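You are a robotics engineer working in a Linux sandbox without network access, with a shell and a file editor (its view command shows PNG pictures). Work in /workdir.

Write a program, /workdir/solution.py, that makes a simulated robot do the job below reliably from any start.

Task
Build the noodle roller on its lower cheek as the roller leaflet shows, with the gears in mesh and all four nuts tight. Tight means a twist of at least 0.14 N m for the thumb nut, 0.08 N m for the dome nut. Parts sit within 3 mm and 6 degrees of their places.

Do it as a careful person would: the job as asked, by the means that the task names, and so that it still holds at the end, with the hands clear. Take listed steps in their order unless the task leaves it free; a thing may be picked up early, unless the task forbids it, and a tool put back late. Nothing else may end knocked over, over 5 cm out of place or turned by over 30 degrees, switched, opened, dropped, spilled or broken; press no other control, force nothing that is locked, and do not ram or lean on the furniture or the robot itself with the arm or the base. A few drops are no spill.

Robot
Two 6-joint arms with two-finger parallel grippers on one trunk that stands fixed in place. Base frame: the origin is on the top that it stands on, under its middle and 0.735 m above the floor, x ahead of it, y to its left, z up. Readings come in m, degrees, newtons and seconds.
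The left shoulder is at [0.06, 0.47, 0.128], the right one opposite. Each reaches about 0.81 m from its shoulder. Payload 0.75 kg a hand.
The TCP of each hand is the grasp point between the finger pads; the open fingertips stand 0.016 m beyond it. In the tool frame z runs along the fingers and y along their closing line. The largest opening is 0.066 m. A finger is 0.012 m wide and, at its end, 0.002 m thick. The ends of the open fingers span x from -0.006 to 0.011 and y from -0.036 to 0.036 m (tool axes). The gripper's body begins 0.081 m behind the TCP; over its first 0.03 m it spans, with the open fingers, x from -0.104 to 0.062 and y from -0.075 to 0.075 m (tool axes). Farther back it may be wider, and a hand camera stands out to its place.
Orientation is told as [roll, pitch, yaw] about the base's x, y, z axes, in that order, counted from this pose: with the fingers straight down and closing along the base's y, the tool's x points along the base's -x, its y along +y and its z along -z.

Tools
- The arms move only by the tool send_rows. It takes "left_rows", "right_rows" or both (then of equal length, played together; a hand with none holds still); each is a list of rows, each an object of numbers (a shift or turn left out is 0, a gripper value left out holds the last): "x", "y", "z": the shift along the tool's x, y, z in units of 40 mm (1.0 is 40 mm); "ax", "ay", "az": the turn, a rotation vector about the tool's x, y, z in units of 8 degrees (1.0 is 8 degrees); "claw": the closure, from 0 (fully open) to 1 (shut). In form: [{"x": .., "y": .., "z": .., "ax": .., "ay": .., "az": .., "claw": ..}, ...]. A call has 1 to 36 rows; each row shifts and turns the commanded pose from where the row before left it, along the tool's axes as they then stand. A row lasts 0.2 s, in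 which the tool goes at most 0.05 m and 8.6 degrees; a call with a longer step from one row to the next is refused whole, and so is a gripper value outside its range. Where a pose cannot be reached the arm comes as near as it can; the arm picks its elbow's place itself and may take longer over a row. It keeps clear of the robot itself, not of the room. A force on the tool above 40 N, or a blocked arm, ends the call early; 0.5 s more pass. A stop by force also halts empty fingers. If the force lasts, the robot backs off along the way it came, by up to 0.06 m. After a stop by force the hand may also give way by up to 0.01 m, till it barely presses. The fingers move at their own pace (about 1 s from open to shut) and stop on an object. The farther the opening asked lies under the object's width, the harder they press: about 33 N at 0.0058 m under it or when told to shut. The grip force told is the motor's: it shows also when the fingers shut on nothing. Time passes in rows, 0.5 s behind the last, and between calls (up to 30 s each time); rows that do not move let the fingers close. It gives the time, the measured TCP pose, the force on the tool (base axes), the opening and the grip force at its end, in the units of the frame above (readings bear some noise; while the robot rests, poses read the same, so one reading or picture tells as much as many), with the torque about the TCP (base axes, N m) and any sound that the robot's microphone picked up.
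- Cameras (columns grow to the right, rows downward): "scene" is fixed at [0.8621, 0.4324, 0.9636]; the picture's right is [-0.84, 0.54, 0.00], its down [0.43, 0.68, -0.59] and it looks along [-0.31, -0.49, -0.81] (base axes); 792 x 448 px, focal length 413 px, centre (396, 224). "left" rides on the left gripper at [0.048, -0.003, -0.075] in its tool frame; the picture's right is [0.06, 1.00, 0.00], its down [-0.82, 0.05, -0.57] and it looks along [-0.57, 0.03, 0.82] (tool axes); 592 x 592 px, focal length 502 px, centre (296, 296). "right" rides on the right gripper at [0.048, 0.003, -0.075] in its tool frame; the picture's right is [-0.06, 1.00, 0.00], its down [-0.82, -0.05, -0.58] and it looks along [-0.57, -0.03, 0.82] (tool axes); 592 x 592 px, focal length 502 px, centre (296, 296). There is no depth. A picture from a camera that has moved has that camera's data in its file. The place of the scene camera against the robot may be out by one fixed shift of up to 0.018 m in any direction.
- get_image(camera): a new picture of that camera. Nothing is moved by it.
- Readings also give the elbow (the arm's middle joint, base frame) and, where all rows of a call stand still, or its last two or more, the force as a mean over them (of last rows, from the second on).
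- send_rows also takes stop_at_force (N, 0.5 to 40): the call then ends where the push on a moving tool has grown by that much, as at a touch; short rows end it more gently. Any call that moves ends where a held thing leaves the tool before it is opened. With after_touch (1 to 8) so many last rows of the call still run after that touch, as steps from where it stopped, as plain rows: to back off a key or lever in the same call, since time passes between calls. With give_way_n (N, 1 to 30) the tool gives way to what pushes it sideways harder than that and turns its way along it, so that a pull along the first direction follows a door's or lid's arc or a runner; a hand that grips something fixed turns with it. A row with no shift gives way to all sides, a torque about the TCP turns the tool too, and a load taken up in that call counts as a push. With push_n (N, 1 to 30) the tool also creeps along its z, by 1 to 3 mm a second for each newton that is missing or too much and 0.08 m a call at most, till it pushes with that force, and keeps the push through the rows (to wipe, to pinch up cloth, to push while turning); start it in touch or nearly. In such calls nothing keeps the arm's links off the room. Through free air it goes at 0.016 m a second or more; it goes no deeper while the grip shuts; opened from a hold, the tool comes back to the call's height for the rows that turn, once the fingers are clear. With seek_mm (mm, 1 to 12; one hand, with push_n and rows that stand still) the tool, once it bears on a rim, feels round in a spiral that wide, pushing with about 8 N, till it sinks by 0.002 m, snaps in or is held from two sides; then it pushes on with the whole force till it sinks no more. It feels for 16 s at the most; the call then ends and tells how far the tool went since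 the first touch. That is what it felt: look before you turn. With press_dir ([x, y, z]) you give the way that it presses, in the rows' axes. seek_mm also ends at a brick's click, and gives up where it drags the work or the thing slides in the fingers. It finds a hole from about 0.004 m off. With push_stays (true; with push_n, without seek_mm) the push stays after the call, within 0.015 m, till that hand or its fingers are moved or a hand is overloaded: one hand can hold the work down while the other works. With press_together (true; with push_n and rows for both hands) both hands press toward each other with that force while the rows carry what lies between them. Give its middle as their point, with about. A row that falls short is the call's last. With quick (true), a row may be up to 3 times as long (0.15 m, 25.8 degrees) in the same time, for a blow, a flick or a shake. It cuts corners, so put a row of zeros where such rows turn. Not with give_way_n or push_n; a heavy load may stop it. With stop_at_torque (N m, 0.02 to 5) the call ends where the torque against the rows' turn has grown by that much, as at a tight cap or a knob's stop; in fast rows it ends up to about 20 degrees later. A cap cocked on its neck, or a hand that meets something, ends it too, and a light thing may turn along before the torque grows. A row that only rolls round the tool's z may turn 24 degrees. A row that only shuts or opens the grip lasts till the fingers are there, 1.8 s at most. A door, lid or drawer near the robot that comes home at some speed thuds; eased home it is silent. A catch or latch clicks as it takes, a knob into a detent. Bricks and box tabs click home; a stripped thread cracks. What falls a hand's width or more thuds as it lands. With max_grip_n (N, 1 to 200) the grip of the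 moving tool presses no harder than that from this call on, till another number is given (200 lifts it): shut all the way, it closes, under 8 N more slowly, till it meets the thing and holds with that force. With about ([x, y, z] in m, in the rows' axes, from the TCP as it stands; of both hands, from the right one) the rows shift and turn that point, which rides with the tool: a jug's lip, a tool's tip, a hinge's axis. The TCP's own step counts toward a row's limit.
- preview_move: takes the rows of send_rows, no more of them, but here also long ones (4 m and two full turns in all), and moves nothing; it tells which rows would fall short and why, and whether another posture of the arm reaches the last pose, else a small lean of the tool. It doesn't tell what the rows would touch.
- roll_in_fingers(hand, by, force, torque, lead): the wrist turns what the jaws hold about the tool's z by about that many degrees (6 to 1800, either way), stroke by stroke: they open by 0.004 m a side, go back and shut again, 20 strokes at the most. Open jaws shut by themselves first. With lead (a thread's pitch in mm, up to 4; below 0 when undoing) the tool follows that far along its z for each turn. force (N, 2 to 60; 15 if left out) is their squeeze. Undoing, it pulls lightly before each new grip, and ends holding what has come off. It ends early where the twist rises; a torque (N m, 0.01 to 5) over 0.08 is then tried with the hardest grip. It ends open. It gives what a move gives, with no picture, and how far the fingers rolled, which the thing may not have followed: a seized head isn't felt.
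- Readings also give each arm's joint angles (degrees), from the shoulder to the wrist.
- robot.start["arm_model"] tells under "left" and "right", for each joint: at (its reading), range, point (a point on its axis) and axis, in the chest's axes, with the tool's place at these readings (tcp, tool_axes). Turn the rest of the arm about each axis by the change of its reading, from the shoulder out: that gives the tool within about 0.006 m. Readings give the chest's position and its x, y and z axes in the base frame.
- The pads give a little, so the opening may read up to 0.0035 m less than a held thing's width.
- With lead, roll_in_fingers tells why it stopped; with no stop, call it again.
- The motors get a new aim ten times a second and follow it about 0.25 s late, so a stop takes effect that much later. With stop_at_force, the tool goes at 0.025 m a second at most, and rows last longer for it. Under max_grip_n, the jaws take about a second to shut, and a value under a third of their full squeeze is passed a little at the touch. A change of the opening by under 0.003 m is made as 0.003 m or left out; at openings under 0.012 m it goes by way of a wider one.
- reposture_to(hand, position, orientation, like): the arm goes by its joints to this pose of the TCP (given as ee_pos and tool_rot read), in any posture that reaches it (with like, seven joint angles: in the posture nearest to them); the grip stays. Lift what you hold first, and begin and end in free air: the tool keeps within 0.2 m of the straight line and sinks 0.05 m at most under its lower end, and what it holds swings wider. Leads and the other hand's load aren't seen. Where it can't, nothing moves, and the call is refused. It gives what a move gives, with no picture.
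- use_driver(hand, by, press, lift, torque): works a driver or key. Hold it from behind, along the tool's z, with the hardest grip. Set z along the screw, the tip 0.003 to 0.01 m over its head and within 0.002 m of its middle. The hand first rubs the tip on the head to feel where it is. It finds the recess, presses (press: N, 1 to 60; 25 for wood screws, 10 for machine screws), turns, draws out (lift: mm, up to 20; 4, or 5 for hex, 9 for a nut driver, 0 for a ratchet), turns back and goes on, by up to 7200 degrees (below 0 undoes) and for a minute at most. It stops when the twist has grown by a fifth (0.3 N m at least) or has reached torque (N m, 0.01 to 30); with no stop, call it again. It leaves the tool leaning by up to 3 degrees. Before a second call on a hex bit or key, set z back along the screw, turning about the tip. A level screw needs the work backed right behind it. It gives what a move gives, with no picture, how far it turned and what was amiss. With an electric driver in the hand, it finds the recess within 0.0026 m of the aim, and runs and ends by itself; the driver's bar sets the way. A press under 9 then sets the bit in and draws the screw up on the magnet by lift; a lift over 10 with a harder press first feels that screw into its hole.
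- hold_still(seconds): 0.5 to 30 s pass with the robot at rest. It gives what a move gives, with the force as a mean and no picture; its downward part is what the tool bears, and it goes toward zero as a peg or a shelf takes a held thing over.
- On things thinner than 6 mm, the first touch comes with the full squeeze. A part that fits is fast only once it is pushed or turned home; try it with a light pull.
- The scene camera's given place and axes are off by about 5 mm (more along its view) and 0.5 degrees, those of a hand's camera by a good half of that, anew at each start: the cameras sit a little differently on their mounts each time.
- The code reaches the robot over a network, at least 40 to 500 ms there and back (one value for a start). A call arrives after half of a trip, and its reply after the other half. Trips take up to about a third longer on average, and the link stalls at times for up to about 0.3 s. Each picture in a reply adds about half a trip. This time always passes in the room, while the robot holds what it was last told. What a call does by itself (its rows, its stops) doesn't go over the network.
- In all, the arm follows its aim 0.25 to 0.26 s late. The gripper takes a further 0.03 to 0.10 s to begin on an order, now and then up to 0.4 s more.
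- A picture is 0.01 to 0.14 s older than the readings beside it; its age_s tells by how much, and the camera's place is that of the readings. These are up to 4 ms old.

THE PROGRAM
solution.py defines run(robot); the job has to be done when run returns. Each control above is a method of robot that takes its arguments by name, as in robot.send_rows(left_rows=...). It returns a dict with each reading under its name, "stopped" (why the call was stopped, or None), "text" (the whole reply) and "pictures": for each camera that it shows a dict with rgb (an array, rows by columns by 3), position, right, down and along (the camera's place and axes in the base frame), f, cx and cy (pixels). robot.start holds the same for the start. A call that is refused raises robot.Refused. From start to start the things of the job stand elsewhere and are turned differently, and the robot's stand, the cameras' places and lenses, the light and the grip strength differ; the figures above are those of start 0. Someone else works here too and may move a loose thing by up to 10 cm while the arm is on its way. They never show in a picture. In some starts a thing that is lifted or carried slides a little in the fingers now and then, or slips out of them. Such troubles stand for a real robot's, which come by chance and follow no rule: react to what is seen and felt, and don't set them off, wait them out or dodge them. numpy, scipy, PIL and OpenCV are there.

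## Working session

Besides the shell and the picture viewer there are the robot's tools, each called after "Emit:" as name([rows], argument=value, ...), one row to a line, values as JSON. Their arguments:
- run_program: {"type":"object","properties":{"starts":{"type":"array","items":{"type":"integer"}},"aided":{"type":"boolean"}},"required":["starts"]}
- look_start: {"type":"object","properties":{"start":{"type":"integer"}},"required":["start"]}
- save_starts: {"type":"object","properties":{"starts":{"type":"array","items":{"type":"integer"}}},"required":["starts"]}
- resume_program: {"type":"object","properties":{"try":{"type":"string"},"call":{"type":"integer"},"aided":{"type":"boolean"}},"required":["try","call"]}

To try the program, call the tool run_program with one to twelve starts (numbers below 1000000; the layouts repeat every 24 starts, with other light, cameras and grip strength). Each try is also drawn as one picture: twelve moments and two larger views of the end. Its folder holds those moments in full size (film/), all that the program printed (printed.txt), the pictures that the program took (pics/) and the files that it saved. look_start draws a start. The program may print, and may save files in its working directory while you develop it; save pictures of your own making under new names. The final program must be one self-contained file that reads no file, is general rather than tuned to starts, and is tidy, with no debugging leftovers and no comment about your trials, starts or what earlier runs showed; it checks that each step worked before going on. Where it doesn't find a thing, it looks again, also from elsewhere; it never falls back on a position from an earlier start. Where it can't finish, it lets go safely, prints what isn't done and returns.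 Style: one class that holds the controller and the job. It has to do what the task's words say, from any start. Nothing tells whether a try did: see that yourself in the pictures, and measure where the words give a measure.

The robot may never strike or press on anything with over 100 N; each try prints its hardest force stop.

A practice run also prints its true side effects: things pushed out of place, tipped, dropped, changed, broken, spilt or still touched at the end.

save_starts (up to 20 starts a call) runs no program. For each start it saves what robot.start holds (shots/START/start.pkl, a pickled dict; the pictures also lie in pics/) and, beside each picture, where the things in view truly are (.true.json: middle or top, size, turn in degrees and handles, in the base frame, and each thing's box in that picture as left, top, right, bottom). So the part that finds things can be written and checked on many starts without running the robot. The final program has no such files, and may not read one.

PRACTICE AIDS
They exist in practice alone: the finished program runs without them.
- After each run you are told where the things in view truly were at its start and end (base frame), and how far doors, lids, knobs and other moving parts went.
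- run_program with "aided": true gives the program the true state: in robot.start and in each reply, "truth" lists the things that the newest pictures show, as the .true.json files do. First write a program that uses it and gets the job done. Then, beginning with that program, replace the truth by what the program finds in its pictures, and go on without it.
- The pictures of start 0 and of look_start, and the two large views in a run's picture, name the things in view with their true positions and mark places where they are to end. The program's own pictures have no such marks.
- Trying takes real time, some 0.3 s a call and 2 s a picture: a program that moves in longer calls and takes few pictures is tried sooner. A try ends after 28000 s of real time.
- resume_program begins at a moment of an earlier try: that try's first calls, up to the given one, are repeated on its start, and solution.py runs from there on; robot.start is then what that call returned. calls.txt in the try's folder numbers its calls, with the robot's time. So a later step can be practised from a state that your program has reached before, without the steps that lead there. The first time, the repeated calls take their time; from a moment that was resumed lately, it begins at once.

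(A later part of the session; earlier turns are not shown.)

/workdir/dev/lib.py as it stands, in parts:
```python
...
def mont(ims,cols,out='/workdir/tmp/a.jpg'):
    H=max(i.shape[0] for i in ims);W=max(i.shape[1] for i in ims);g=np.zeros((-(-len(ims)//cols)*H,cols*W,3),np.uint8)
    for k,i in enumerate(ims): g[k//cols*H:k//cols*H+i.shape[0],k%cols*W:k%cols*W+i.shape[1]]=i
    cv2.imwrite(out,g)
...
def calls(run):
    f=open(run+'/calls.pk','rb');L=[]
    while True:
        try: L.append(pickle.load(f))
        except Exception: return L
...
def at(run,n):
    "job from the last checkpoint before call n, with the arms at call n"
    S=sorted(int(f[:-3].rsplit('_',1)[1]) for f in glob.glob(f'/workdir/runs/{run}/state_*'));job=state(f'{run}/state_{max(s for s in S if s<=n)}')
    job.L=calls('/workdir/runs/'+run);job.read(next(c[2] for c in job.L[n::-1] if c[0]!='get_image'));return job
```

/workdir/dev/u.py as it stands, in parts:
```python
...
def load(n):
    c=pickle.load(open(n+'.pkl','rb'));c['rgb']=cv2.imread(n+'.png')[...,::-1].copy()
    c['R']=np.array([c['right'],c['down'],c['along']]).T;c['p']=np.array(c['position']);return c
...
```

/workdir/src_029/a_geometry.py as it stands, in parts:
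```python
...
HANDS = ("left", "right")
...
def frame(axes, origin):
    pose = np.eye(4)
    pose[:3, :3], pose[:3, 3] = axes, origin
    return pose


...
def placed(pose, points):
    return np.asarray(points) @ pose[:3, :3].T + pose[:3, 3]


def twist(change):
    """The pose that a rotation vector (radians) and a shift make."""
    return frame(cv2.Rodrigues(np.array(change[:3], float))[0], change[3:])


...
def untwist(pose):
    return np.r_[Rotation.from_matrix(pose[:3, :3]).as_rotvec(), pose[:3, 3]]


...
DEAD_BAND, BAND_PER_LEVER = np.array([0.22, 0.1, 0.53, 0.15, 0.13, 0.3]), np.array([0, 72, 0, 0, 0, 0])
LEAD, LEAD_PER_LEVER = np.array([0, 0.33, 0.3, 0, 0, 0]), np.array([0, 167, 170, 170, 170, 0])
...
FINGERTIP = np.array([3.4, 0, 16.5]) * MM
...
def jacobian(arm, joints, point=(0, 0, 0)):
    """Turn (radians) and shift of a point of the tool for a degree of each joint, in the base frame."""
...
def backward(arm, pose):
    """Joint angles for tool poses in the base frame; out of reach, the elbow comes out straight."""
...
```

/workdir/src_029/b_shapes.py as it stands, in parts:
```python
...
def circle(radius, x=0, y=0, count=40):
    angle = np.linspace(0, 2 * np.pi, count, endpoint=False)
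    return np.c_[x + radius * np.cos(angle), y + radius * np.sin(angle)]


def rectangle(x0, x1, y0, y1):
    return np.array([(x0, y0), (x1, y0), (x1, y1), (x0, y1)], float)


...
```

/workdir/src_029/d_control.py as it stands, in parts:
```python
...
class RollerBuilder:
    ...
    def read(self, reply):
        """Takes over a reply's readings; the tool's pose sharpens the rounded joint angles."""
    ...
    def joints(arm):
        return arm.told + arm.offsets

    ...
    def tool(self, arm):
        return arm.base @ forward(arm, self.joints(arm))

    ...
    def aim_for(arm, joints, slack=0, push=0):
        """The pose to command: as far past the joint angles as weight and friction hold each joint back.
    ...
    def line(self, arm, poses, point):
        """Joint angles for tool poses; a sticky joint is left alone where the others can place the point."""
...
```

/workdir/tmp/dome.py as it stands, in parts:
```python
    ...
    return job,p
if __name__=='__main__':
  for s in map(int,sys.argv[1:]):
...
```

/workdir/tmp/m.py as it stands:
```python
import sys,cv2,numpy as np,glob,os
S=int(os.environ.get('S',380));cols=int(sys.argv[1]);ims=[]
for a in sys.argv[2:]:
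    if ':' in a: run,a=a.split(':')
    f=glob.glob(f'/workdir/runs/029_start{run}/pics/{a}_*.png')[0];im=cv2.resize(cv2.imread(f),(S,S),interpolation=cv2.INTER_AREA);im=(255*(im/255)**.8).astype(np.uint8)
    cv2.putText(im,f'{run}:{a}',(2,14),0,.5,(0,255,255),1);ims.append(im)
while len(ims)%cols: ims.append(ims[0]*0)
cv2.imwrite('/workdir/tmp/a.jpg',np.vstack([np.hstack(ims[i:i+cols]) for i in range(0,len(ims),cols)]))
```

```bash
cd /workdir; sed -n 1,25p dev/lib.py | cut -c1-200; cat > tmp/sv.py <<'E'
exec(open('/workdir/dev/lib.py').read())
np.set_printoptions(precision=2,suppress=True,linewidth=200)
run,s,a,b=sys.argv[1],*map(int,sys.argv[2:5])
job=at(run,s);L=job.L
for n in range(a,b):
    c=L[n]
    if c[0]=='get_image': continue
    hand='left' if 'left_rows' in c[1] else 'right';arm=job.arms[hand];job.read(c[2])
    rows=c[1][hand+'_rows'];T=np.eye(4)
    for r in rows:
        if 'x' in r: T=T@twist(np.r_[np.radians([r['ax']*8,r['ay']*8,r['az']*8]),r['x']*.04,r['y']*.04,r['z']*.04])
    print(n,hand[0],len(rows),arm.told,placed(job.tool(arm),FINGERTIP)*1e3,'daim',untwist(T)*[57,57,57,1e3,1e3,1e3],c[2][hand+'_ft_force'])
E
OMP_NUM_THREADS=1 timeout 100 python3 tmp/sv.py 027_start98 957 1059 1090; grep -n "^FINGERTIP\|^JOINT\|def joint_margin" -A2 src/*.py
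```

```text
import glob,pickle,json,sys,time,os
_t=''.join(open(_f).read() for _f in sorted(glob.glob('/workdir/solution.py' if 'FINAL' in os.environ else '/workdir/src/*.py')));open('/workdir/tmp/all.py','w').write(_t);exec(compile(_t,'/workdir/tm
np.set_printoptions(linewidth=200,suppress=True,precision=2)
def dots(im,px,col=(255,0,0),sc=1,o=(0,0),r=10):
    for u in px: cv2.circle(im,tuple((((u-o+.5)*sc-.5)*16).astype(int).tolist()),r,col,-1,16,4)
def mont(ims,cols,out='/workdir/tmp/a.jpg'):
    H=max(i.shape[0] for i in ims);W=max(i.shape[1] for i in ims);g=np.zeros((-(-len(ims)//cols)*H,cols*W,3),np.uint8)
    for k,i in enumerate(ims): g[k//cols*H:k//cols*H+i.shape[0],k%cols*W:k%cols*W+i.shape[1]]=i
    cv2.imwrite(out,g)
def label(im,t,y=12): cv2.putText(im,t,(2,y),0,.4,(0,0,0),3);cv2.putText(im,t,(2,y),0,.4,(0,255,255),1);return im
def truth(s):
    th=json.load(open(f'/workdir/shots/{s%24}/pics/000_scene.true.json'))['things'];T={t['name']:t for t in th}
    uc=np.array(T['upper cheek']['centre']);d=uc-T['short roller']['centre'];B=spin('z',heading(d)-heading(np.array([-3.5,555])));o=uc-placed(B,[.061,.2645,0])
    return shift(o[0],o[1])@B,th
def loadview(n):
    n=n.rsplit('.',1)[0] if n.endswith(('.pk','.jpg')) else n
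    v=Record(**pickle.load(open(n+'.pk','rb')));v.rgb=cv2.imread(n+'.jpg')[...,::-1].copy();v.free=cv2.imdecode(v.free,0);v.name=n;v.movers=[];v.blockers=getattr(v,"blockers",[]);return v
def calls(run):
    f=open(run+'/calls.pk','rb');L=[]
    while True:
        try: L.append(pickle.load(f))
        except Exception: return L
def bgr(v): return v.rgb[...,::-1].copy()
def overlay(v,items,im=None,col=(255,0,0),sc=1,o=(0,0),r=9):
    im=bgr(v) if im is None else im
1059 r 2 [43.97 38.98 47.19 -7.92 81.8  26.6 ] [  1.81 -64.01 133.83] daim [ 1.51 -0.05  7.38  1.71  0.26  7.35] [3.6, 2.6, 6.6]
1060 r 1 [44.01 38.98 47.47 -7.91 81.46 26.79] [  1.78 -63.48 132.4 ] daim [0. 0. 0. 0. 0. 0.] [3.0, 2.1, 3.4]
1061 r 11 [ 41.08  41.08  43.07   0.62  85.65 -23.26] [  0.84 -64.31 134.18] daim [ -8.13   1.89 -45.43  -3.36  -2.39  -2.41] [-12.9, -11.4, -2.9]
1062 r 4 [ 41.07  40.23  44.72   0.88  84.21 -23.07] [  0.3  -63.57 133.98] daim [ 0.18 -0.43  0.02 -0.72  1.94  0.16] [-12.4, -10.4, -3.3]
1063 r 4 [ 41.07  41.07  43.27   0.5   85.5  -23.37] [  1.12 -64.75 133.2 ] daim [-0.    0.54 -0.2   0.25 -0.74  0.31] [-9.5, -9.1, -3.2]
1064 r 4 [ 41.1   40.26  44.77   0.73  84.09 -23.09] [  0.7  -63.63 133.36] daim [-0.03 -0.56  0.22 -0.3   0.83 -0.26] [-12.6, -10.9, -3.7]
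1065 r 4 [ 41.08  40.95  43.5    0.53  85.36 -23.11] [  0.82 -64.78 133.1 ] daim [ 0.09  0.56 -0.14  0.22 -0.76 -0.06] [-12.1, -10.0, -4.6]
1066 r 4 [ 41.07  41.01  43.3    0.64  85.48 -23.07] [  0.78 -64.38 133.59] daim [-0.27 -0.13  0.01 -0.35  0.75 -0.05] [-11.7, -11.9, -3.5]
1067 r 4 [ 41.08  40.31  44.59   0.91  84.27 -23.46] [  0.34 -63.28 133.88] daim [ 0.2  -0.48 -0.15  0.11 -0.04 -0.06] [-12.0, -10.6, -4.6]
1068 r 4 [ 41.08  41.1   43.08   0.47  85.58 -22.91] [  1.37 -64.61 133.88] daim [ 0.04  0.58  0.32  0.2  -0.74  0.07] [-13.0, -11.3, -4.4]
1069 r 4 [ 41.02  40.29  44.66   0.91  84.25 -23.39] [  0.6  -63.82 133.67] daim [-0.06 -0.52 -0.3  -0.24  0.8  -0.07] [-12.6, -10.5, -3.7]
1070 r 4 [ 41.04  41.3   42.81   0.62  85.79 -22.89] [  1.3  -64.42 133.39] daim [-0.1   0.46  0.31  0.25 -0.76  0.13] [-12.6, -11.1, -5.3]
1071 r 1 [ 41.1   41.37  42.67   0.64  85.97 -22.9 ] [  0.71 -64.04 133.43] daim [0. 0. 0. 0. 0. 0.] [-12.9, -11.1, -1.0]
1072 r 2 [ 41.53  41.    43.32  -0.67  85.31 -14.65] [  0.94 -64.07 133.44] daim [ 1.42  0.02  7.68  0.33  2.81 -2.61] [-5.9, -5.1, 0.4]
1073 r 2 [41.99 40.79 43.72 -1.96 84.92 -6.27] [  0.85 -63.93 133.34] daim [ 1.31 -0.14  7.7  -0.27 -0.28 -0.37] [10.1, 9.0, 7.5]
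1074 r 2 [42.43 40.7  43.91 -3.31 84.71  2.  ] [  1.07 -63.99 133.21] daim [ 1.22 -0.15  7.78 -0.1   0.09 -0.27] [5.9, 5.4, 5.3]
1075 r 2 [42.91 40.32 44.63 -4.7  84.11 10.41] [  0.97 -63.94 133.26] daim [ 1.22 -0.24  7.69 -0.1  -0.26 -0.21] [-1.4, -1.3, 0.4]
1076 r 2 [43.43 40.07 45.17 -6.21 83.68 18.69] [  1.   -63.96 133.11] daim [ 1.17 -0.57  7.74  0.15  0.01 -0.48] [9.2, 7.9, 6.2]
1077 r 2 [43.97 39.79 45.77 -7.82 83.17 27.13] [  1.23 -63.95 133.13] daim [1.56 0.02 7.45 1.74 0.31 7.36] [2.9, 1.8, 6.4]
1078 r 1 [43.95 39.78 46.07 -7.79 82.87 27.23] [  1.42 -63.89 131.64] daim [0. 0. 0. 0. 0. 0.] [3.9, 4.2, 4.9]
1079 r 11 [ 41.09  40.91  43.49   0.89  85.36 -23.27] [ -0.07 -63.61 133.67] daim [ -8.03   0.99 -46.09  -3.99  -2.71  -3.28] [-12.8, -11.3, -4.9]
1080 r 4 [ 41.12  41.3   42.68   0.54  85.97 -22.89] [  0.78 -64.17 134.03] daim [ 0.2   0.09  0.05 -0.53  1.24  0.19] [-12.5, -10.8, -4.6]
1081 r 4 [ 41.13  40.41  44.41   0.53  84.41 -23.27] [  0.99 -64.05 133.79] daim [ 0.11 -0.45 -0.31 -0.19  0.53 -0.07] [-12.0, -10.6, -4.2]
1082 r 4 [ 41.12  40.97  43.27   0.53  85.37 -22.94] [  1.11 -64.03 134.19] daim [-0.16  0.42  0.32 -0.08 -0.03  0.03] [-12.4, -10.0, -4.8]
1083 r 4 [ 41.11  40.8   43.7    0.7   85.18 -23.25] [  0.26 -64.04 133.61] daim [-0.05 -0.   -0.27 -0.    0.09  0.13] [-12.1, -11.2, -4.1]
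1084 r 4 [ 41.11  41.3   42.78   0.6   85.67 -22.89] [  1.33 -63.58 133.57] daim [ 0.11  0.06  0.27  0.23 -0.52  0.2 ] [-11.0, -11.6, -4.6]
1085 r 4 [ 41.11  40.38  44.47   0.63  84.37 -23.18] [  0.88 -63.92 133.8 ] daim [ 0.13 -0.51 -0.31 -0.07  0.34 -0.51] [-12.0, -10.3, -4.8]
1086 r 4 [ 41.1   41.21  42.89   0.4   85.78 -22.8 ] [  1.25 -64.72 133.73] daim [-0.19  0.44  0.29 -0.07 -0.1   0.03] [-12.3, -11.2, -4.5]
1087 r 4 [ 41.05  40.24  44.7    0.81  84.36 -23.17] [  0.23 -64.24 133.94] daim [ 0.05 -0.56 -0.07  0.77 -1.65 -0.11] [-12.9, -10.0, -4.4]
1088 r 4 [ 41.07  40.9   43.58   0.62  85.47 -23.18] [  0.16 -65.02 133.06] daim [-0.14  0.53 -0.04 -0.76  1.56  0.4 ] [-12.5, -11.4, -4.8]
1089 r 1 [ 41.07  41.29  42.92   0.6   85.93 -22.88] [  0.51 -64.79 132.8 ] daim [0. 0. 0. 0. 0. 0.] [-12.2, -11.1, 0.1]
src/a_geometry.py:110:JOINT_LOW = np.array([-110, -70, 27, -125, 16, -171])
src/a_geometry.py:111:JOINT_HIGH = np.array([110, 67, 160, 125, 122, 171])
src/a_geometry.py-112-DEAD_BAND, BAND_PER_LEVER = np.array([0.22, 0.1, 0.53, 0.15, 0.13, 0.3]), np.array([0, 72, 0, 0, 0, 0])
src/a_geometry.py-113-LEAD, LEAD_PER_LEVER = np.array([0, 0.33, 0.3, 0, 0, 0]), np.array([0, 167, 170, 170, 170, 0])
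--
src/a_geometry.py:124:FINGERTIP = np.array([3.4, 0, 16.5]) * MM
src/a_geometry.py-125-
src/a_geometry.py-126-
--
src/a_geometry.py:164:def joint_margin(joints):
src/a_geometry.py-165-    """How far the joints are from their limits, and the wrist from passing over the shoulder."""
src/a_geometry.py-166-    to_limits = np.minimum(joints - JOINT_LOW, JOINT_HIGH - joints).min(-1)
```

```bash
cd /workdir; grep -n get_image runs/029_start121/calls.txt | awk '{printf "%s ", $1}' | tr ' ' '\n' | cut -d: -f2 | tail -92 | tr '\n' ' '; echo; python3 - <<'E'
import json,glob,numpy as np
np.set_printoptions(precision=3,suppress=True)
for n in sorted(int(f.split('/')[-1].split('_')[0]) for f in glob.glob('runs/029_start121/pics/*_right.json')):
    if n>=468:
        j=json.load(open(f'runs/029_start121/pics/{n}_right.json'));p,r,d,a=[np.array(j[k]) for k in('position','right','down','along')]
        print(n,((p+.09*(a-.15*d))*1e3).round(1),r,a)
E
grep -n "synchronise\|in_step" src/*.py; grep -n "def travel" -A22 src/d_control.py; S=300 python3 tmp/m.py 5 121:473 533 568 791 795 818 1395 1399 1423 1920
```

```text
377 385 388 389 402 403 409 414 417 418 425 426 431 432 489 490 495 496 507 508 522 523 532 533 542 543 553 554 568 569 597 598 619 620 634 635 649 650 678 679 693 694 722 723 737 738 741 742 763 764 781 782 810 811 885 886 961 962 1035 1036 1109 1110 1183 1184 1257 1258 1331 1332 1335 1336 1359 1360 1447 1448 1527 1528 1608 1609 1689 1690 1765 1766 1846 1847 1850 1851 1876 1877 1917 1918 1940 1941 
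468 [ 379.7 -161.8  199.3] [-0.701  0.712  0.03 ] [ 0.625  0.634 -0.455]
473 [541.9 -31.4 167.3] [ 0.798 -0.601 -0.037] [-0.092 -0.06  -0.994]
533 [547.8 -23.9 152.9] [ 0.874 -0.484  0.044] [-0.006 -0.103 -0.995]
540 [547.6 -23.4 144.6] [ 0.876 -0.481  0.04 ] [-0.013 -0.106 -0.994]
553 [547.3 -24.3 153.9] [ 0.875 -0.481  0.045] [-0.004 -0.1   -0.995]
568 [546.3 -24.2 145.7] [ 0.877 -0.479  0.042] [-0.01  -0.105 -0.994]
579 [546.4 -25.1 148.2] [ 0.875 -0.482  0.042] [-0.011 -0.105 -0.994]
589 [547.4 -24.6 143.9] [ 0.861 -0.508  0.024] [-0.03  -0.098 -0.995]
600 [546.6 -25.7 148.7] [ 0.861 -0.508  0.027] [-0.027 -0.098 -0.995]
616 [546.5 -25.  142.2] [ 0.86 -0.51  0.02] [-0.034 -0.096 -0.995]
646 [546.8 -24.9 145.4] [ 0.862 -0.506  0.023] [-0.029 -0.095 -0.995]
669 [545.5 -26.  146.3] [ 0.847 -0.531  0.005] [-0.048 -0.087 -0.995]
685 [545.8 -25.7 143.4] [ 0.848 -0.529  0.004] [-0.051 -0.09  -0.995]
700 [545.6 -25.7 142.3] [ 0.85  -0.526  0.006] [-0.05  -0.092 -0.995]
730 [545.6 -26.5 145. ] [ 0.847 -0.532  0.003] [-0.053 -0.09  -0.995]
746 [546.9 -27.2 151.1] [ 0.846 -0.533  0.012] [-0.039 -0.084 -0.996]
776 [545.4 -26.2 144.1] [ 0.85  -0.526  0.007] [-0.045 -0.087 -0.995]
791 [545.  -26.9 141.5] [ 0.848 -0.53   0.005] [-0.052 -0.093 -0.994]
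795 [541.  -35.5 163.4] [ 0.798 -0.601 -0.037] [-0.089 -0.056 -0.995]
818 [546.8 -27.  142.7] [ 0.844 -0.536  0.008] [-0.043 -0.083 -0.996]
836 [545.  -27.4 144.9] [ 0.847 -0.532  0.007] [-0.045 -0.084 -0.995]
866 [545.1 -27.1 147.4] [ 0.848 -0.529  0.006] [-0.044 -0.082 -0.996]
942 [545.4 -27.4 141.6] [ 0.85  -0.527  0.011] [-0.042 -0.088 -0.995]
1019 [545.6 -27.9 142.5] [ 0.845 -0.535  0.011] [-0.041 -0.085 -0.996]
1095 [545.5 -29.2 146.6] [ 0.846 -0.533  0.011] [-0.036 -0.078 -0.996]
1170 [543.9 -29.9 144.1] [ 0.848 -0.53   0.014] [-0.034 -0.081 -0.996]
1245 [544.  -30.5 142.1] [ 0.846 -0.534  0.009] [-0.042 -0.083 -0.996]
1320 [543.1 -29.9 141.1] [ 0.846 -0.532  0.012] [-0.037 -0.082 -0.996]
1395 [542.7 -31.4 142.6] [ 0.846 -0.533  0.013] [-0.038 -0.083 -0.996]
1399 [531.9 -37.  155.9] [ 0.93  -0.362 -0.056] [-0.069 -0.025 -0.997]
1423 [540.  -34.5 143.3] [ 0.955 -0.296  0.002] [-0.012 -0.044 -0.999]
1512 [540.9 -29.2 141.3] [ 0.958 -0.287  0.006] [-0.003 -0.031 -1.   ]
1593 [541.9 -28.9 143.3] [ 0.957 -0.289  0.   ] [-0.011 -0.036 -0.999]
1675 [543.6 -29.1 147.6] [ 0.957 -0.291  0.   ] [-0.011 -0.036 -0.999]
1757 [543.8 -28.  145.6] [ 0.957 -0.289 -0.001] [-0.012 -0.038 -0.999]
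1834 [544.6 -28.1 149.8] [ 0.947 -0.321 -0.011] [-0.021 -0.026 -1.   ]
1916 [544.7 -28.6 147.4] [ 0.955 -0.297  0.003] [-0.008 -0.035 -0.999]
1920 [534.8 -35.8 166.1] [ 0.933 -0.357 -0.049] [-0.065 -0.031 -0.997]
1946 [544.7 -27.9 149.1] [ 0.955 -0.296 -0.   ] [-0.011 -0.035 -0.999]
1987 [535.2 -35.1 168.2] [ 0.933 -0.357 -0.05 ] [-0.066 -0.033 -0.997]
2010 [536.2 -36.6 169.4] [ 0.931 -0.363 -0.046] [-0.061 -0.031 -0.998]
src/d_control.py:93:                arm.aim, arm.in_step, self.other(arm).in_step = forward(arm, arm.told), False, False
src/d_control.py:96:    def synchronise(self, arm):
src/d_control.py:101:        arm.in_step = True
src/d_control.py:105:        if not arm.in_step:
src/d_control.py:107:            self.synchronise(arm)
src/d_control.py:391:                self.synchronise(arm)
294:    def travel(self, arm, goal):
295-        self.regain(arm)
296-        if not self.fits_in(arm, goal) or self.room(arm, goal, self.body(self.other(arm)), arm.width) < 0:
297-            raise Trouble(f"the {arm.hand} arm cannot go there")
298-        way = self.route(arm, goal, BERTH) or self.route(arm, goal, 0.6 * BERTH) or self.route(arm, goal, 0.3 * BERTH)
299-        if way is None:
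300-            raise Trouble(f"the {arm.hand} arm finds no free way")
301-        self.follow(arm, np.vstack([self.between(arm, a, b) for a, b in zip(way, way[1:])]))
302-
303-    def park(self, arm):
304-        if np.abs(self.joints(arm) - PARKED)[:3].max() > 6:
305-            self.travel(arm, np.r_[PARKED[:5], self.joints(arm)[5]])
306-
307-    def make_way(self, arm, *tools):
308-        """Sends the other hand to watch the assembly from a post that is clear of these poses of this hand."""
309-        def clear(joints, post):
310-            return self.room(arm, joints, self.body(other, post), FULL_OPENING, caution=5) > 0.01
311-
312-        other, work = self.other(arm), self.solve(arm, np.array(tools))
313-        post = next((post for post in other.posts if all(clear(joints, post) for joints in work)), PARKED)
314-        if np.abs(self.joints(other) - post).max() > 4:
315-            if not clear(self.joints(arm), post):
316-                self.park(arm)
```

View /workdir/tmp/a.jpg

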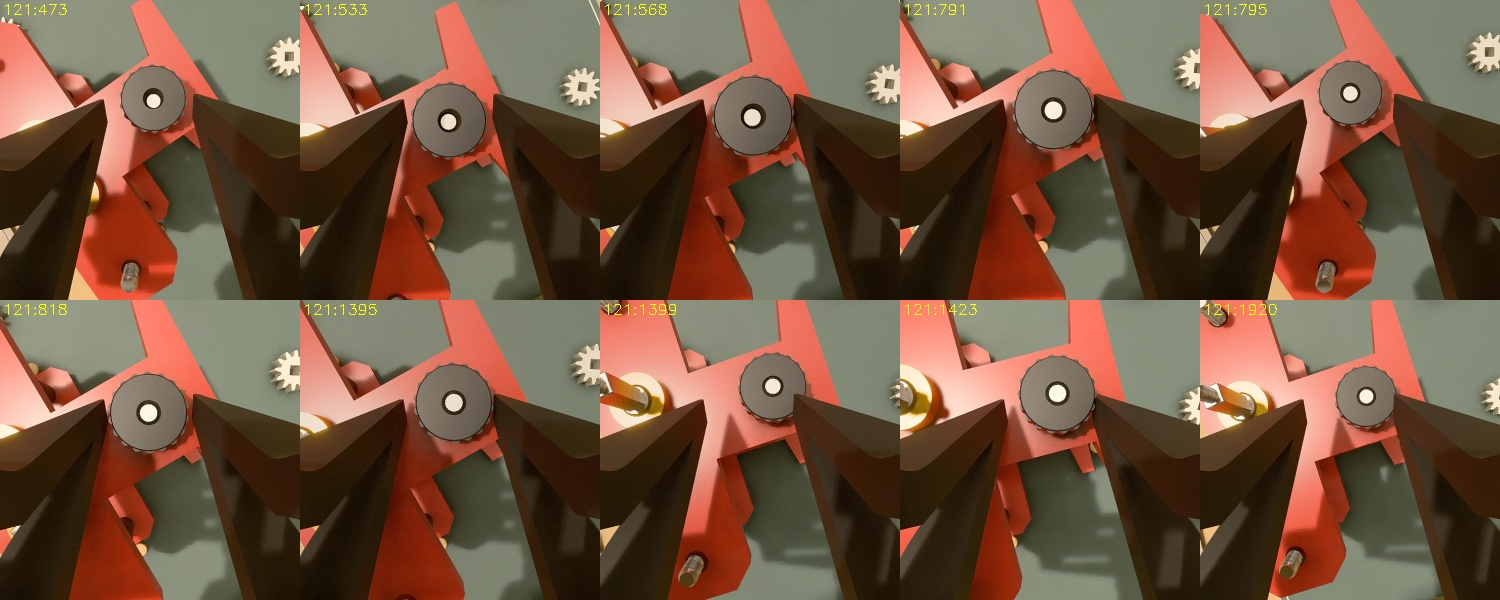

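```bash
cd /workdir; grep -n "^def at" -A14 dev/lib.py | cut -c1-220; cat > tmp/fr.py <<'E'
exec(open('/workdir/dev/lib.py').read())
for run in ('026_start73','026_start75','026_start87','027_start98','026_start84','026_start86'):
    L=calls('runs/'+run)
    # squeeze by commanded opening
    out={}
    for c in L:
        if c[0]=='send_rows':
            for h in HANDS:
                r=c[1].get(h+'_rows')
                if r and len(r)==1 and 'claw' in r[0] and 'max_grip_n' not in c[1] and c[2][h+'_grip_force']>3:
                    out.setdefault((h[0],round((1-r[0]['claw'])*66)),[]).append(c[2][h+'_grip_force'])
    print(run,{k:(len(v),round(float(np.median(v)),1)) for k,v in out.items()})
    ns=sorted(int(f.split('_')[-1][:-3]) for f in glob.glob(f'runs/{run}/state_*.pk'))
    for n in [n for n in ns if n>400][::3]:
        job=at(run,n)
        print('  ',n,*[a.friction.mean(1) for a in job.arms.values()])
E
OMP_NUM_THREADS=1 timeout 200 python3 tmp/fr.py
```

```text
116:def at(run,n):
117-    "job from the last checkpoint before call n, with the arms at call n"
118-    S=sorted(int(f[:-3].rsplit('_',1)[1]) for f in glob.glob(f'/workdir/runs/{run}/state_*'));job=state(f'{run}/state_{max(s for s in S if s<=n)}')
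119-    job.L=calls('/workdir/runs/'+run);job.read(next(c[2] for c in job.L[n::-1] if c[0]!='get_image'));return job
026_start73 {('r', 0): (12, 25.1), ('l', 0): (7, 25.0), ('r', 20): (10, 24.1), ('l', 20): (1, 24.6), ('r', 15): (8, 24.4)}
   404 [-0.16 -0.01  0.04  0.13  0.09  0.09] [ 0.16  0.03 -0.24 -0.14  0.21  0.22]
   678 [ 0.05 -0.01  0.13  0.15 -0.02 -0.04] [ 0.19 -0.12 -0.06 -0.11  0.37  0.36]
   823 [-0.27 -0.33 -0.03 -0.02  0.31 -0.11] [ 0.06 -0.03 -0.18 -0.15  0.41  0.37]
   990 [-0.3  -0.04 -0.23  0.11  0.42 -0.21] [ 0.19 -0.26  0.33 -0.2  -0.12  0.51]
   1280 [-0.17 -0.26 -0.14  0.05  0.48 -0.09] [ 0.37 -0.46  0.06 -0.15  0.42  0.66]
026_start75 {('r', 0): (11, 33.0), ('l', 0): (10, 32.9), ('l', 20): (6, 32.3), ('r', 20): (1, 32.1), ('r', 15): (20, 32.4)}
   406 [-0.01 -0.25  0.12  0.21 -0.01  0.07] [-0.1   0.06 -0.06  0.05  0.1   0.04]
   686 [-0.19  0.07 -0.32  0.13  0.29  0.08] [ 0.19  0.21 -0.11 -0.07  0.12  0.05]
   834 [ 0.12  0.24 -0.5  -0.03  0.22  0.22] [ 0.    0.26 -0.33 -0.08  0.22  0.06]
   1012 [ 0.28  0.06 -0.32  0.19  0.05  0.18] [ 0.42  0.1   0.18 -0.09 -0.08  0.36]
   1112 [ 0.04  0.25 -0.75  0.3   0.25  0.2 ] [ 0.15  0.06 -0.06 -0.14 -0.02  0.35]
026_start87 {('r', 0): (9, 31.0), ('l', 0): (10, 31.1), ('l', 20): (4, 24.3), ('r', 20): (1, 30.3)}
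   403 [-0.16 -0.01  0.05  0.07  0.11 -0.  ] [-0.14 -0.22  0.55  0.2  -0.16 -0.04]
   618 [-0.01 -0.14  0.09  0.17  0.09  0.03] [-0.4  -0.33  0.51  0.33 -0.18 -0.23]
   786 [-0.05 -0.34  0.74  0.26 -0.2  -0.19] [-0.   -0.32  0.57  0.22 -0.3  -0.12]
   873 [-0.18 -0.33  0.58  0.31 -0.3  -0.24] [-0.56 -0.29  1.    0.37 -0.46 -0.18]
   1402 [ 0.01 -0.33  0.28 -0.02 -0.04  0.01] [ 0.06 -0.67  1.    0.18 -0.38  0.47]
027_start98 {('r', 0): (9, 31.0), ('l', 0): (9, 30.9), ('l', 20): (10, 30.1), ('r', 20): (5, 30.3)}
   407 [ 0.11  0.14 -0.16  0.11  0.14  0.13] [-0.01  0.35 -0.75 -0.13  0.29  0.2 ]
   832 [ 0.02 -0.13 -0.45 -0.03  0.46  0.37] [ 0.02  0.45 -0.75 -0.17  0.29  0.15]
   957 [ 0.06 -0.08 -0.51  0.03  0.26  0.4 ] [ 0.18  0.47 -0.69 -0.2   0.33  0.16]
   1220 [ 0.09 -0.06 -0.42 -0.03  0.32  0.34] [ 0.03  0.51 -1.   -0.11  0.48  0.04]
   1451 [ 0.2  -0.19 -0.3  -0.19  0.17  0.67] [ 0.05  0.48 -1.   -0.12  0.25 -0.12]
026_start84 {('l', 0): (9, 30.9), ('r', 0): (9, 31.0), ('l', 20): (2, 30.4), ('r', 20): (1, 30.5), ('l', 15): (8, 30.4)}
   406 [-0.18 -0.08  0.13  0.12  0.02 -0.  ] [-0.36  0.26  0.05  0.19 -0.03 -0.19]
   718 [-0.21  0.06 -0.3   0.13  0.08 -0.12] [-0.36  0.26  0.05  0.19 -0.03 -0.19]
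   843 [-0.17  0.29 -0.21  0.22  0.04 -0.17] [-0.21  0.64 -0.68  0.05  0.26 -0.04]
   934 [-0.09  0.62 -0.56  0.2   0.07 -0.14] [-0.28  0.74 -0.34  0.14  0.14 -0.19]
026_start86 {('l', 0): (14, 32.8), ('r', 0): (6, 32.9), ('l', 20): (3, 31.9), ('l', 15): (4, 32.5)}
   424 [-0.46  0.22 -0.21  0.08  0.12 -0.05] [-0.02 -0.19 -0.01 -0.1   0.02  0.12]
   542 [-0.13  0.27 -0.25 -0.01  0.06  0.  ] [ 0.2  -0.05  0.13 -0.13  0.03  0.12]
   675 [ 0.08  0.33 -0.24  0.07  0.05  0.02] [ 0.14 -0.27  0.51 -0.1  -0.04  0.11]
   805 [ 0.01  0.39 -0.33  0.03  0.16  0.26] [ 0.15 -0.16  0.4  -0.09 -0.09  0.13]
   1113 [-0.01 -0.11 -0.08  0.02  0.14  0.05] [ 0.12  0.07 -0.14 -0.1  -0.01  0.15]
```

```bash
cd /workdir; grep -n "^def twist" -A12 src/a_geometry.py; cat > tmp/dr.py <<'E'
exec(open('/workdir/dev/lib.py').read())
for run in sys.argv[1:]:
    job=at(run,500);L=job.L;aim={};rows={h:0 for h in HANDS};acc={h:[] for h in HANDS}
    print(run)
    for n,c in enumerate(L):
        if c[0]=='reposture_to':
            k=c[1];aim[k['hand']]=frame(Rotation.from_euler('xyz',k['orientation'],degrees=True).as_matrix()*(-1,1,-1),k['position']);print('  sync',n,k['hand'])
        if c[0]!='send_rows' or not isinstance(c[2],dict): continue
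        h='left' if 'left_rows' in c[1] else 'right'
        if h not in aim: continue
        R=[r for r in c[1][h+'_rows'] if 'x' in r]
        for r in R: aim[h]=aim[h]@twist(np.r_[np.radians([r['ax']*8,r['ay']*8,r['az']*8]),r['x']*.04,r['y']*.04,r['z']*.04])
        rows[h]+=len(R)
        if R and c[2][h+'_grip_force']<1:
            job.read(c[2]);arm=job.arms[h];arm.friction=arm.friction*0
            ex=job.aim_for(arm,job.joints(arm))
            acc[h].append(np.r_[n,rows[h],(aim[h]-ex)[:3,3]*1e3,np.degrees(Rotation.from_matrix(aim[h][:3,:3]@ex[:3,:3].T).as_rotvec())])
    for h in HANDS:
        A=np.array(acc[h])
        for B in np.array_split(A,6): print('  ',h[0],B[-1,:2].astype(int),np.median(B[:,2:],0).round(1))
E
OMP_NUM_THREADS=1 timeout 200 python3 tmp/dr.py 026_start87 027_start98 026_start73 027_start91
```

```text
55:def twist(change):
56-    """The pose that a rotation vector (radians) and a shift make."""
57-    return frame(cv2.Rodrigues(np.array(change[:3], float))[0], change[3:])
58-
59-
60-def about(point, motion):
61-    return shift(*point) @ motion @ shift(*-point)
62-
63-
64-def untwist(pose):
65-    return np.r_[Rotation.from_matrix(pose[:3, :3]).as_rotvec(), pose[:3, 3]]
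66-
67-
026_start87
  sync 2 left
  sync 4 right
   l [345 366] [-0.   0.2 -4.2  0.2  0.4  0. ]
   l [531 883] [-0.5  0.2 -7.9  0.3  0.7  0. ]
   l [ 658 1338] [-0.3 -0.  -5.8  0.3  0.5  0.1]
   l [ 820 1727] [-0.3  0.6 -6.5  0.2  0.5  0.1]
   l [ 926 2066] [-1.6  0.4 -4.9  0.   0.3 -0.1]
   l [1404 2142] [-2.2  1.1  1.6 -0.3  0.  -0.2]
   r [285 950] [-0.3 -0.3 -3.8 -0.   0.3  0. ]
   r [ 967 1648] [-1.3  1.  -3.9  0.   0.3 -0. ]
   r [1078 2006] [-1.   1.2 -4.3  0.   0.3 -0.4]
   r [1203 2376] [-1.7  1.2 -4.5  0.1  0.3 -0.4]
   r [1320 2716] [-1.   1.2 -4.2  0.2  0.3 -0.5]
   r [1405 3030] [-1.4  0.1 -3.5  0.1  0.3 -0.6]
027_start98
  sync 2 left
  sync 4 right
   l [390 376] [-0.6 -0.4 -2.   0.   0.2  0.1]
   l [497 703] [ 1.7 -2.1 -6.2  0.3  0.8  0.1]
   l [ 642 1116] [ 1.6 -0.9 -5.7  0.3  0.9  0.3]
   l [ 796 1445] [ 1.  -0.6 -4.9  0.3  0.8  0.3]
   l [ 927 2005] [-0.1 -1.2 -1.8  0.2  0.4  0.1]
   l [1454 2503] [-0.6 -1.  -1.6  0.1  0.4  0.2]
   r [258 764] [ 0.7  0.  -3.5 -0.1  0.4  0. ]
   r [ 992 1407] [ 1.8  1.1 -3.5 -0.4  0.3 -0. ]
   r [1087 1829] [ 3.   2.6 -2.6 -0.5  0.2 -0.2]
   r [1282 2199] [ 4.   3.5 -1.9 -0.3  0.3 -0.2]
   r [1372 2444] [ 3.9  3.4 -1.5 -0.4  0.3 -0.1]
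   r [1455 2844] [ 3.6  3.3 -1.3 -0.4  0.3 -0.1]
026_start73
  sync 2 left
  sync 4 right
   l [286 171] [ 1.2 -0.7 -2.3 -0.   0.3  0.1]
   l [684 500] [ 0.2  0.5 -5.7  0.2  0.5  0.1]
   l [742 795] [ 1.7  0.8 -4.6  0.4  0.3  0.2]
   l [803 991] [ 0.9  1.5 -3.4  0.4  0.3 -0.1]
   l [1066 1352] [-0.4  0.8 -3.7  0.4  0.6 -0.1]
   l [1281 1534] [ 1.2  0.4 -1.7  0.5  0.3  0.1]
   r [174 418] [ 1.1 -1.2 -3.7 -0.   0.4 -0.2]
   r [354 971] [-0.5 -0.4 -3.9 -0.2  0.2 -0.1]
   r [ 582 1577] [ 0.4 -0.4 -6.  -0.5  0.5 -0.1]
   r [ 883 2065] [-0.2  0.3 -4.7 -0.5  0.5 -0.3]
   r [1093 2489] [-1.2  0.4 -4.7 -0.4  0.6 -0.3]
   r [1282 2986] [-0.1 -0.1 -4.5 -0.5  0.8 -0.6]
027_start91
  sync 2 left
  sync 4 right
  sync 102 left
  sync 104 right
  sync 151 left
  sync 153 right
   l [164 219] [-0.8 -0.2 -2.4  0.1  0.4  0.2]
   l [563 466] [-1.1  0.1 -4.5  0.1  0.5  0. ]
   l [628 724] [ 0.6 -0.9 -4.8  0.3  0.1 -0.2]
   l [768 904] [ 0.3 -0.3 -5.6  0.1  0.2  0. ]
   l [ 852 1197] [ 0.8  0.4 -7.6  0.2  0.4 -0. ]
   l [1082 1384] [ 0.4  0.6 -4.5  0.1 -0.2  0.1]
   r [161 327] [ 0.4 -0.2 -2.3 -0.2  0.3 -0. ]
   r [ 307 1010] [ 0.3 -1.1 -3.8 -0.1  0.4 -0. ]
   r [ 495 1424] [ 1.3 -1.6 -3.6 -0.1  0.3 -0.2]
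   r [ 705 1907] [ 2.7  0.2 -3.6 -0.2  0.4 -0. ]
   r [ 984 2555] [ 2.8  0.7 -3.1 -0.2  0.5 -0.4]
   r [1083 2789] [ 3.   1.7 -3.1 -0.2  0.5 -0.4]
```

```bash
cd /workdir; cat > tmp/dr2.py <<'E'
exec(open('/workdir/dev/lib.py').read())
def data(run):
    job=at(run,500);L=job.L;D={h:[] for h in HANDS}
    for n,c in enumerate(L):
        if c[0]=='reposture_to':
            k=c[1];D[k['hand']].append(('sync',frame(Rotation.from_euler('xyz',k['orientation'],degrees=True).as_matrix()*(-1,1,-1),k['position'])))
        if c[0]!='send_rows' or not isinstance(c[2],dict): continue
        h='left' if 'left_rows' in c[1] else 'right';job.read(c[2]);arm=job.arms[h]
        R=np.array([[r.get(k,0) for k in('ax','ay','az','x','y','z')] for r in c[1][h+'_rows']],float)
        D[h].append(('rows',R,arm.told.copy(),c[2][h+'_grip_force']<1 and R.any(),n))
    return job,D
def integrate(E,row=lambda r:r,perrow=lambda T:T,percall=lambda T:T):
    out=[]
    for e in E:
        if e[0]=='sync': T=percall(perrow(e[1]));continue
        P=[T]
        for r in e[1]:
            r=row(r);T=perrow(T@twist(np.r_[np.radians(r[:3]*8),r[3:]*.04]));P.append(T)
        T=percall(T);out.append(np.array(P))
    return out
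def resid(job,h,E,out,SL=None):
    arm=job.arms[h];E=[e for e in E if e[0]=='rows']
    if SL is None:
        SL=[];s=np.zeros(6)
        for P,e in zip(out,E):
            Q=backward(arm,P)
            for d in np.diff(Q,axis=0): s=np.clip(s+np.nan_to_num(d)/np.array([.22,.35,.53,.15,.13,.3]),-1,1)
            SL.append(s)
        SL=np.array(SL)
    ok=np.array([e[3] for e in E]);told=np.array([e[2] for e in E])[ok];Q=backward(arm,np.array([P[-1] for P in out]))[ok];S=SL[ok];n=np.array([e[4] for e in E])[ok]
    r=Q-told;good=np.abs(np.nan_to_num(r,nan=9)).max(1)<3.5;r,S,told,n=r[good],S[good],told[good],n[good]
    lev=np.array([jacobian(arm,q,(0,0,-.1))[5] for q in told]);r=r-LEAD-LEAD_PER_LEVER*lev-(DEAD_BAND-BAND_PER_LEVER*lev)*S
    for j in range(6):
        d=np.diff(S[:,j]);r[:,j]-=S[:,j]*(d@np.diff(r[:,j]))/(d@d)
    X=np.array([jacobian(arm,q)@x for q,x in zip(told,r)])*[57.3,57.3,57.3,1e3,1e3,1e3]
    return n,X,SL
if __name__=='__main__':
    ims=[]
    for run in sys.argv[1:]:
        job,D=data(run)
        for h in HANDS:
            n,X,_=resid(job,h,D[h],integrate(D[h]))
            for j in range(6):
                im=np.full((110,250,3),255,np.uint8);cv2.line(im,(0,55),(250,55),(200,200,200));cv2.rectangle(im,(0,0),(249,109),(0,0,0))
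                for k,x in enumerate(X[:,j]): cv2.circle(im,(int(k*250/len(X)),int(55-x*(50 if j<3 else 7))),1,(200,0,0),-1)
                cv2.putText(im,f'{run[9:]}{h[0]} {"rx ry rz x y z".split()[j]}',(2,12),0,.4,(0,0,200));ims.append(im)
    mont(ims,6)
E
OMP_NUM_THREADS=1 timeout 200 python3 tmp/dr2.py 026_start87 027_start98 026_start73 027_start91
```

```text
Traceback (most recent call last):
  File "/workdir/tmp/dr2.py", line 42, in <module>
    n,X,_=resid(job,h,D[h],integrate(D[h]))
                           ~~~~~~~~~^^^^^^
  File "/workdir/tmp/dr2.py", line 16, in integrate
    P=[T]
       ^
UnboundLocalError: cannot access local variable 'T' where it is not associated with a value
```

View /workdir/tmp/a.jpg

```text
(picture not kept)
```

```bash
cd /workdir; sed -i "s/        R=np.array(\[\[r.get/        if not D[h]: continue\n        R=np.array([[r.get/" tmp/dr2.py; OMP_NUM_THREADS=1 timeout 200 python3 tmp/dr2.py 026_start87 027_start98 026_start73 027_start91
```

```text
(no output)
```

View /workdir/tmp/a.jpg

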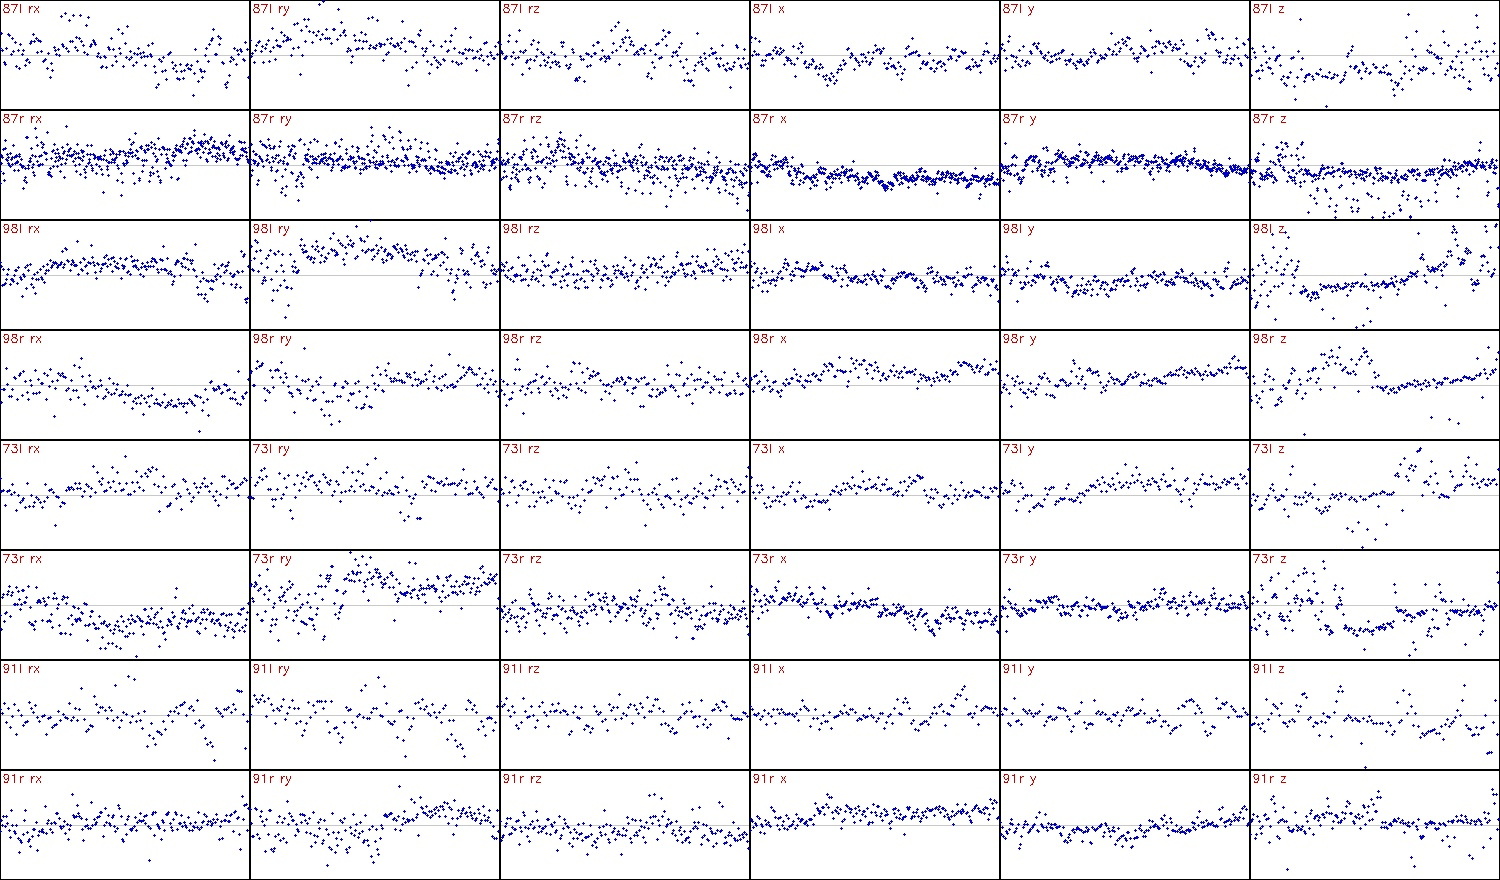

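```bash
cd /workdir; cat > tmp/dr3.py <<'E'
__name__='x';exec(open('tmp/dr2.py').read())
def rp(k):
    def f(T):
        T=T.copy();T[:3,3]=T[:3,3].round(k);return T
    return f
def re_(k,p=None):
    def f(T):
        T=T.copy();e=Rotation.from_matrix(T[:3,:3]*(-1,1,-1)).as_euler('xyz',degrees=True).round(k);T[:3,:3]=Rotation.from_euler('xyz',e,degrees=True).as_matrix()*(-1,1,-1)
        return rp(p)(T) if p else T
    return f
H={'none':{},'row3':dict(row=lambda r:r.round(3)),'row2':dict(row=lambda r:r.round(2)),'rowm4':dict(row=lambda r:np.r_[r[:3],(r[3:]*.04).round(4)/.04]),'rowm4d2':dict(row=lambda r:np.r_[(r[:3]*8).round(2)/8,(r[3:]*.04).round(4)/.04]),
'p4row':dict(perrow=rp(4)),'p4call':dict(percall=rp(4)),'e1call':dict(percall=re_(1,4)),'e2call':dict(percall=re_(2,4))}
S={k:[] for k in H}
for run in sys.argv[1:]:
    job,D=data(run)
    for h in HANDS:
        SL=None
        for k,o in H.items():
            n,X,SL=resid(job,h,D[h],integrate(D[h],**o),SL);S[k].append(np.abs(X).mean(0))
for k in S: print(k,np.mean(S[k],0).round(3))
E
OMP_NUM_THREADS=1 timeout 200 python3 tmp/dr3.py 026_start87 027_start98 026_start73 027_start91
```

```text
none [0.22 0.26 0.18 1.25 1.03 2.02]
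row3 [0.22 0.26 0.21 1.44 1.08 2.13]
row2 [0.73 0.46 0.58 3.11 2.85 3.52]
rowm4 [0.21 0.26 0.18 0.83 0.82 2.22]
rowm4d2 [0.2  0.26 0.16 0.79 0.8  2.26]
p4row [0.21 0.26 0.18 1.42 1.18 2.25]
p4call [0.22 0.26 0.18 1.15 1.07 2.12]
e1call [0.37 0.39 0.37 1.7  1.31 2.59]
e2call [0.22 0.27 0.18 1.14 1.07 2.1 ]
```

```bash
cd /workdir; cat > tmp/dr4.py <<'E'
__name__='x';exec(open('tmp/dr2.py').read())
m4=lambda r:(r[3:]*.04).round(4)/.04
def eul(k,o='xyz'): return lambda r:np.r_[Rotation.from_euler(o,Rotation.from_rotvec(r[:3]*8,degrees=True).as_euler(o,degrees=True).round(k),degrees=True).as_rotvec(degrees=True)/8,m4(r)]
H={'none':lambda r:r,'m4':lambda r:np.r_[r[:3],m4(r)],'d2':lambda r:np.r_[(r[:3]*8).round(2)/8,m4(r)],'d1':lambda r:np.r_[(r[:3]*8).round(1)/8,m4(r)],'rad4':lambda r:np.r_[np.degrees(np.radians(r[:3]*8).round(4))/8,m4(r)],
'rad3':lambda r:np.r_[np.degrees(np.radians(r[:3]*8).round(3))/8,m4(r)],'e2':eul(2),'e1':eul(1)}
S={k:[] for k in H}
for run in sys.argv[1:]:
    job,D=data(run)
    for h in HANDS:
        SL=None
        for k,o in H.items():
            n,X,SL=resid(job,h,D[h],integrate(D[h],row=o),SL);S[k].append(np.abs([np.median(B,0) for B in np.array_split(X,6)[2:]]).mean(0))
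for k in S: print(k,(np.mean(S[k],0)*[10,10,10,1,1,1]).round(3))
E
OMP_NUM_THREADS=1 timeout 250 python3 tmp/dr4.py 026_start87 027_start98 026_start73 027_start91 026_start75 026_start84 026_start86 027_start94
```

```text
none [1.43 1.56 0.98 1.22 0.91 1.32]
m4 [1.43 1.57 0.96 0.41 0.42 1.45]
d2 [1.26 1.61 0.8  0.38 0.37 1.51]
d1 [ 8.54  9.53 10.95  2.85  2.14  3.42]
rad4 [1.43 1.88 1.03 0.45 0.43 1.44]
rad3 [6.27 4.91 6.39 2.02 1.12 1.97]
e2 [1.7  1.6  1.   0.43 0.45 1.5 ]
e1 [ 9.25 10.41  9.66  2.52  2.17  3.88]
```

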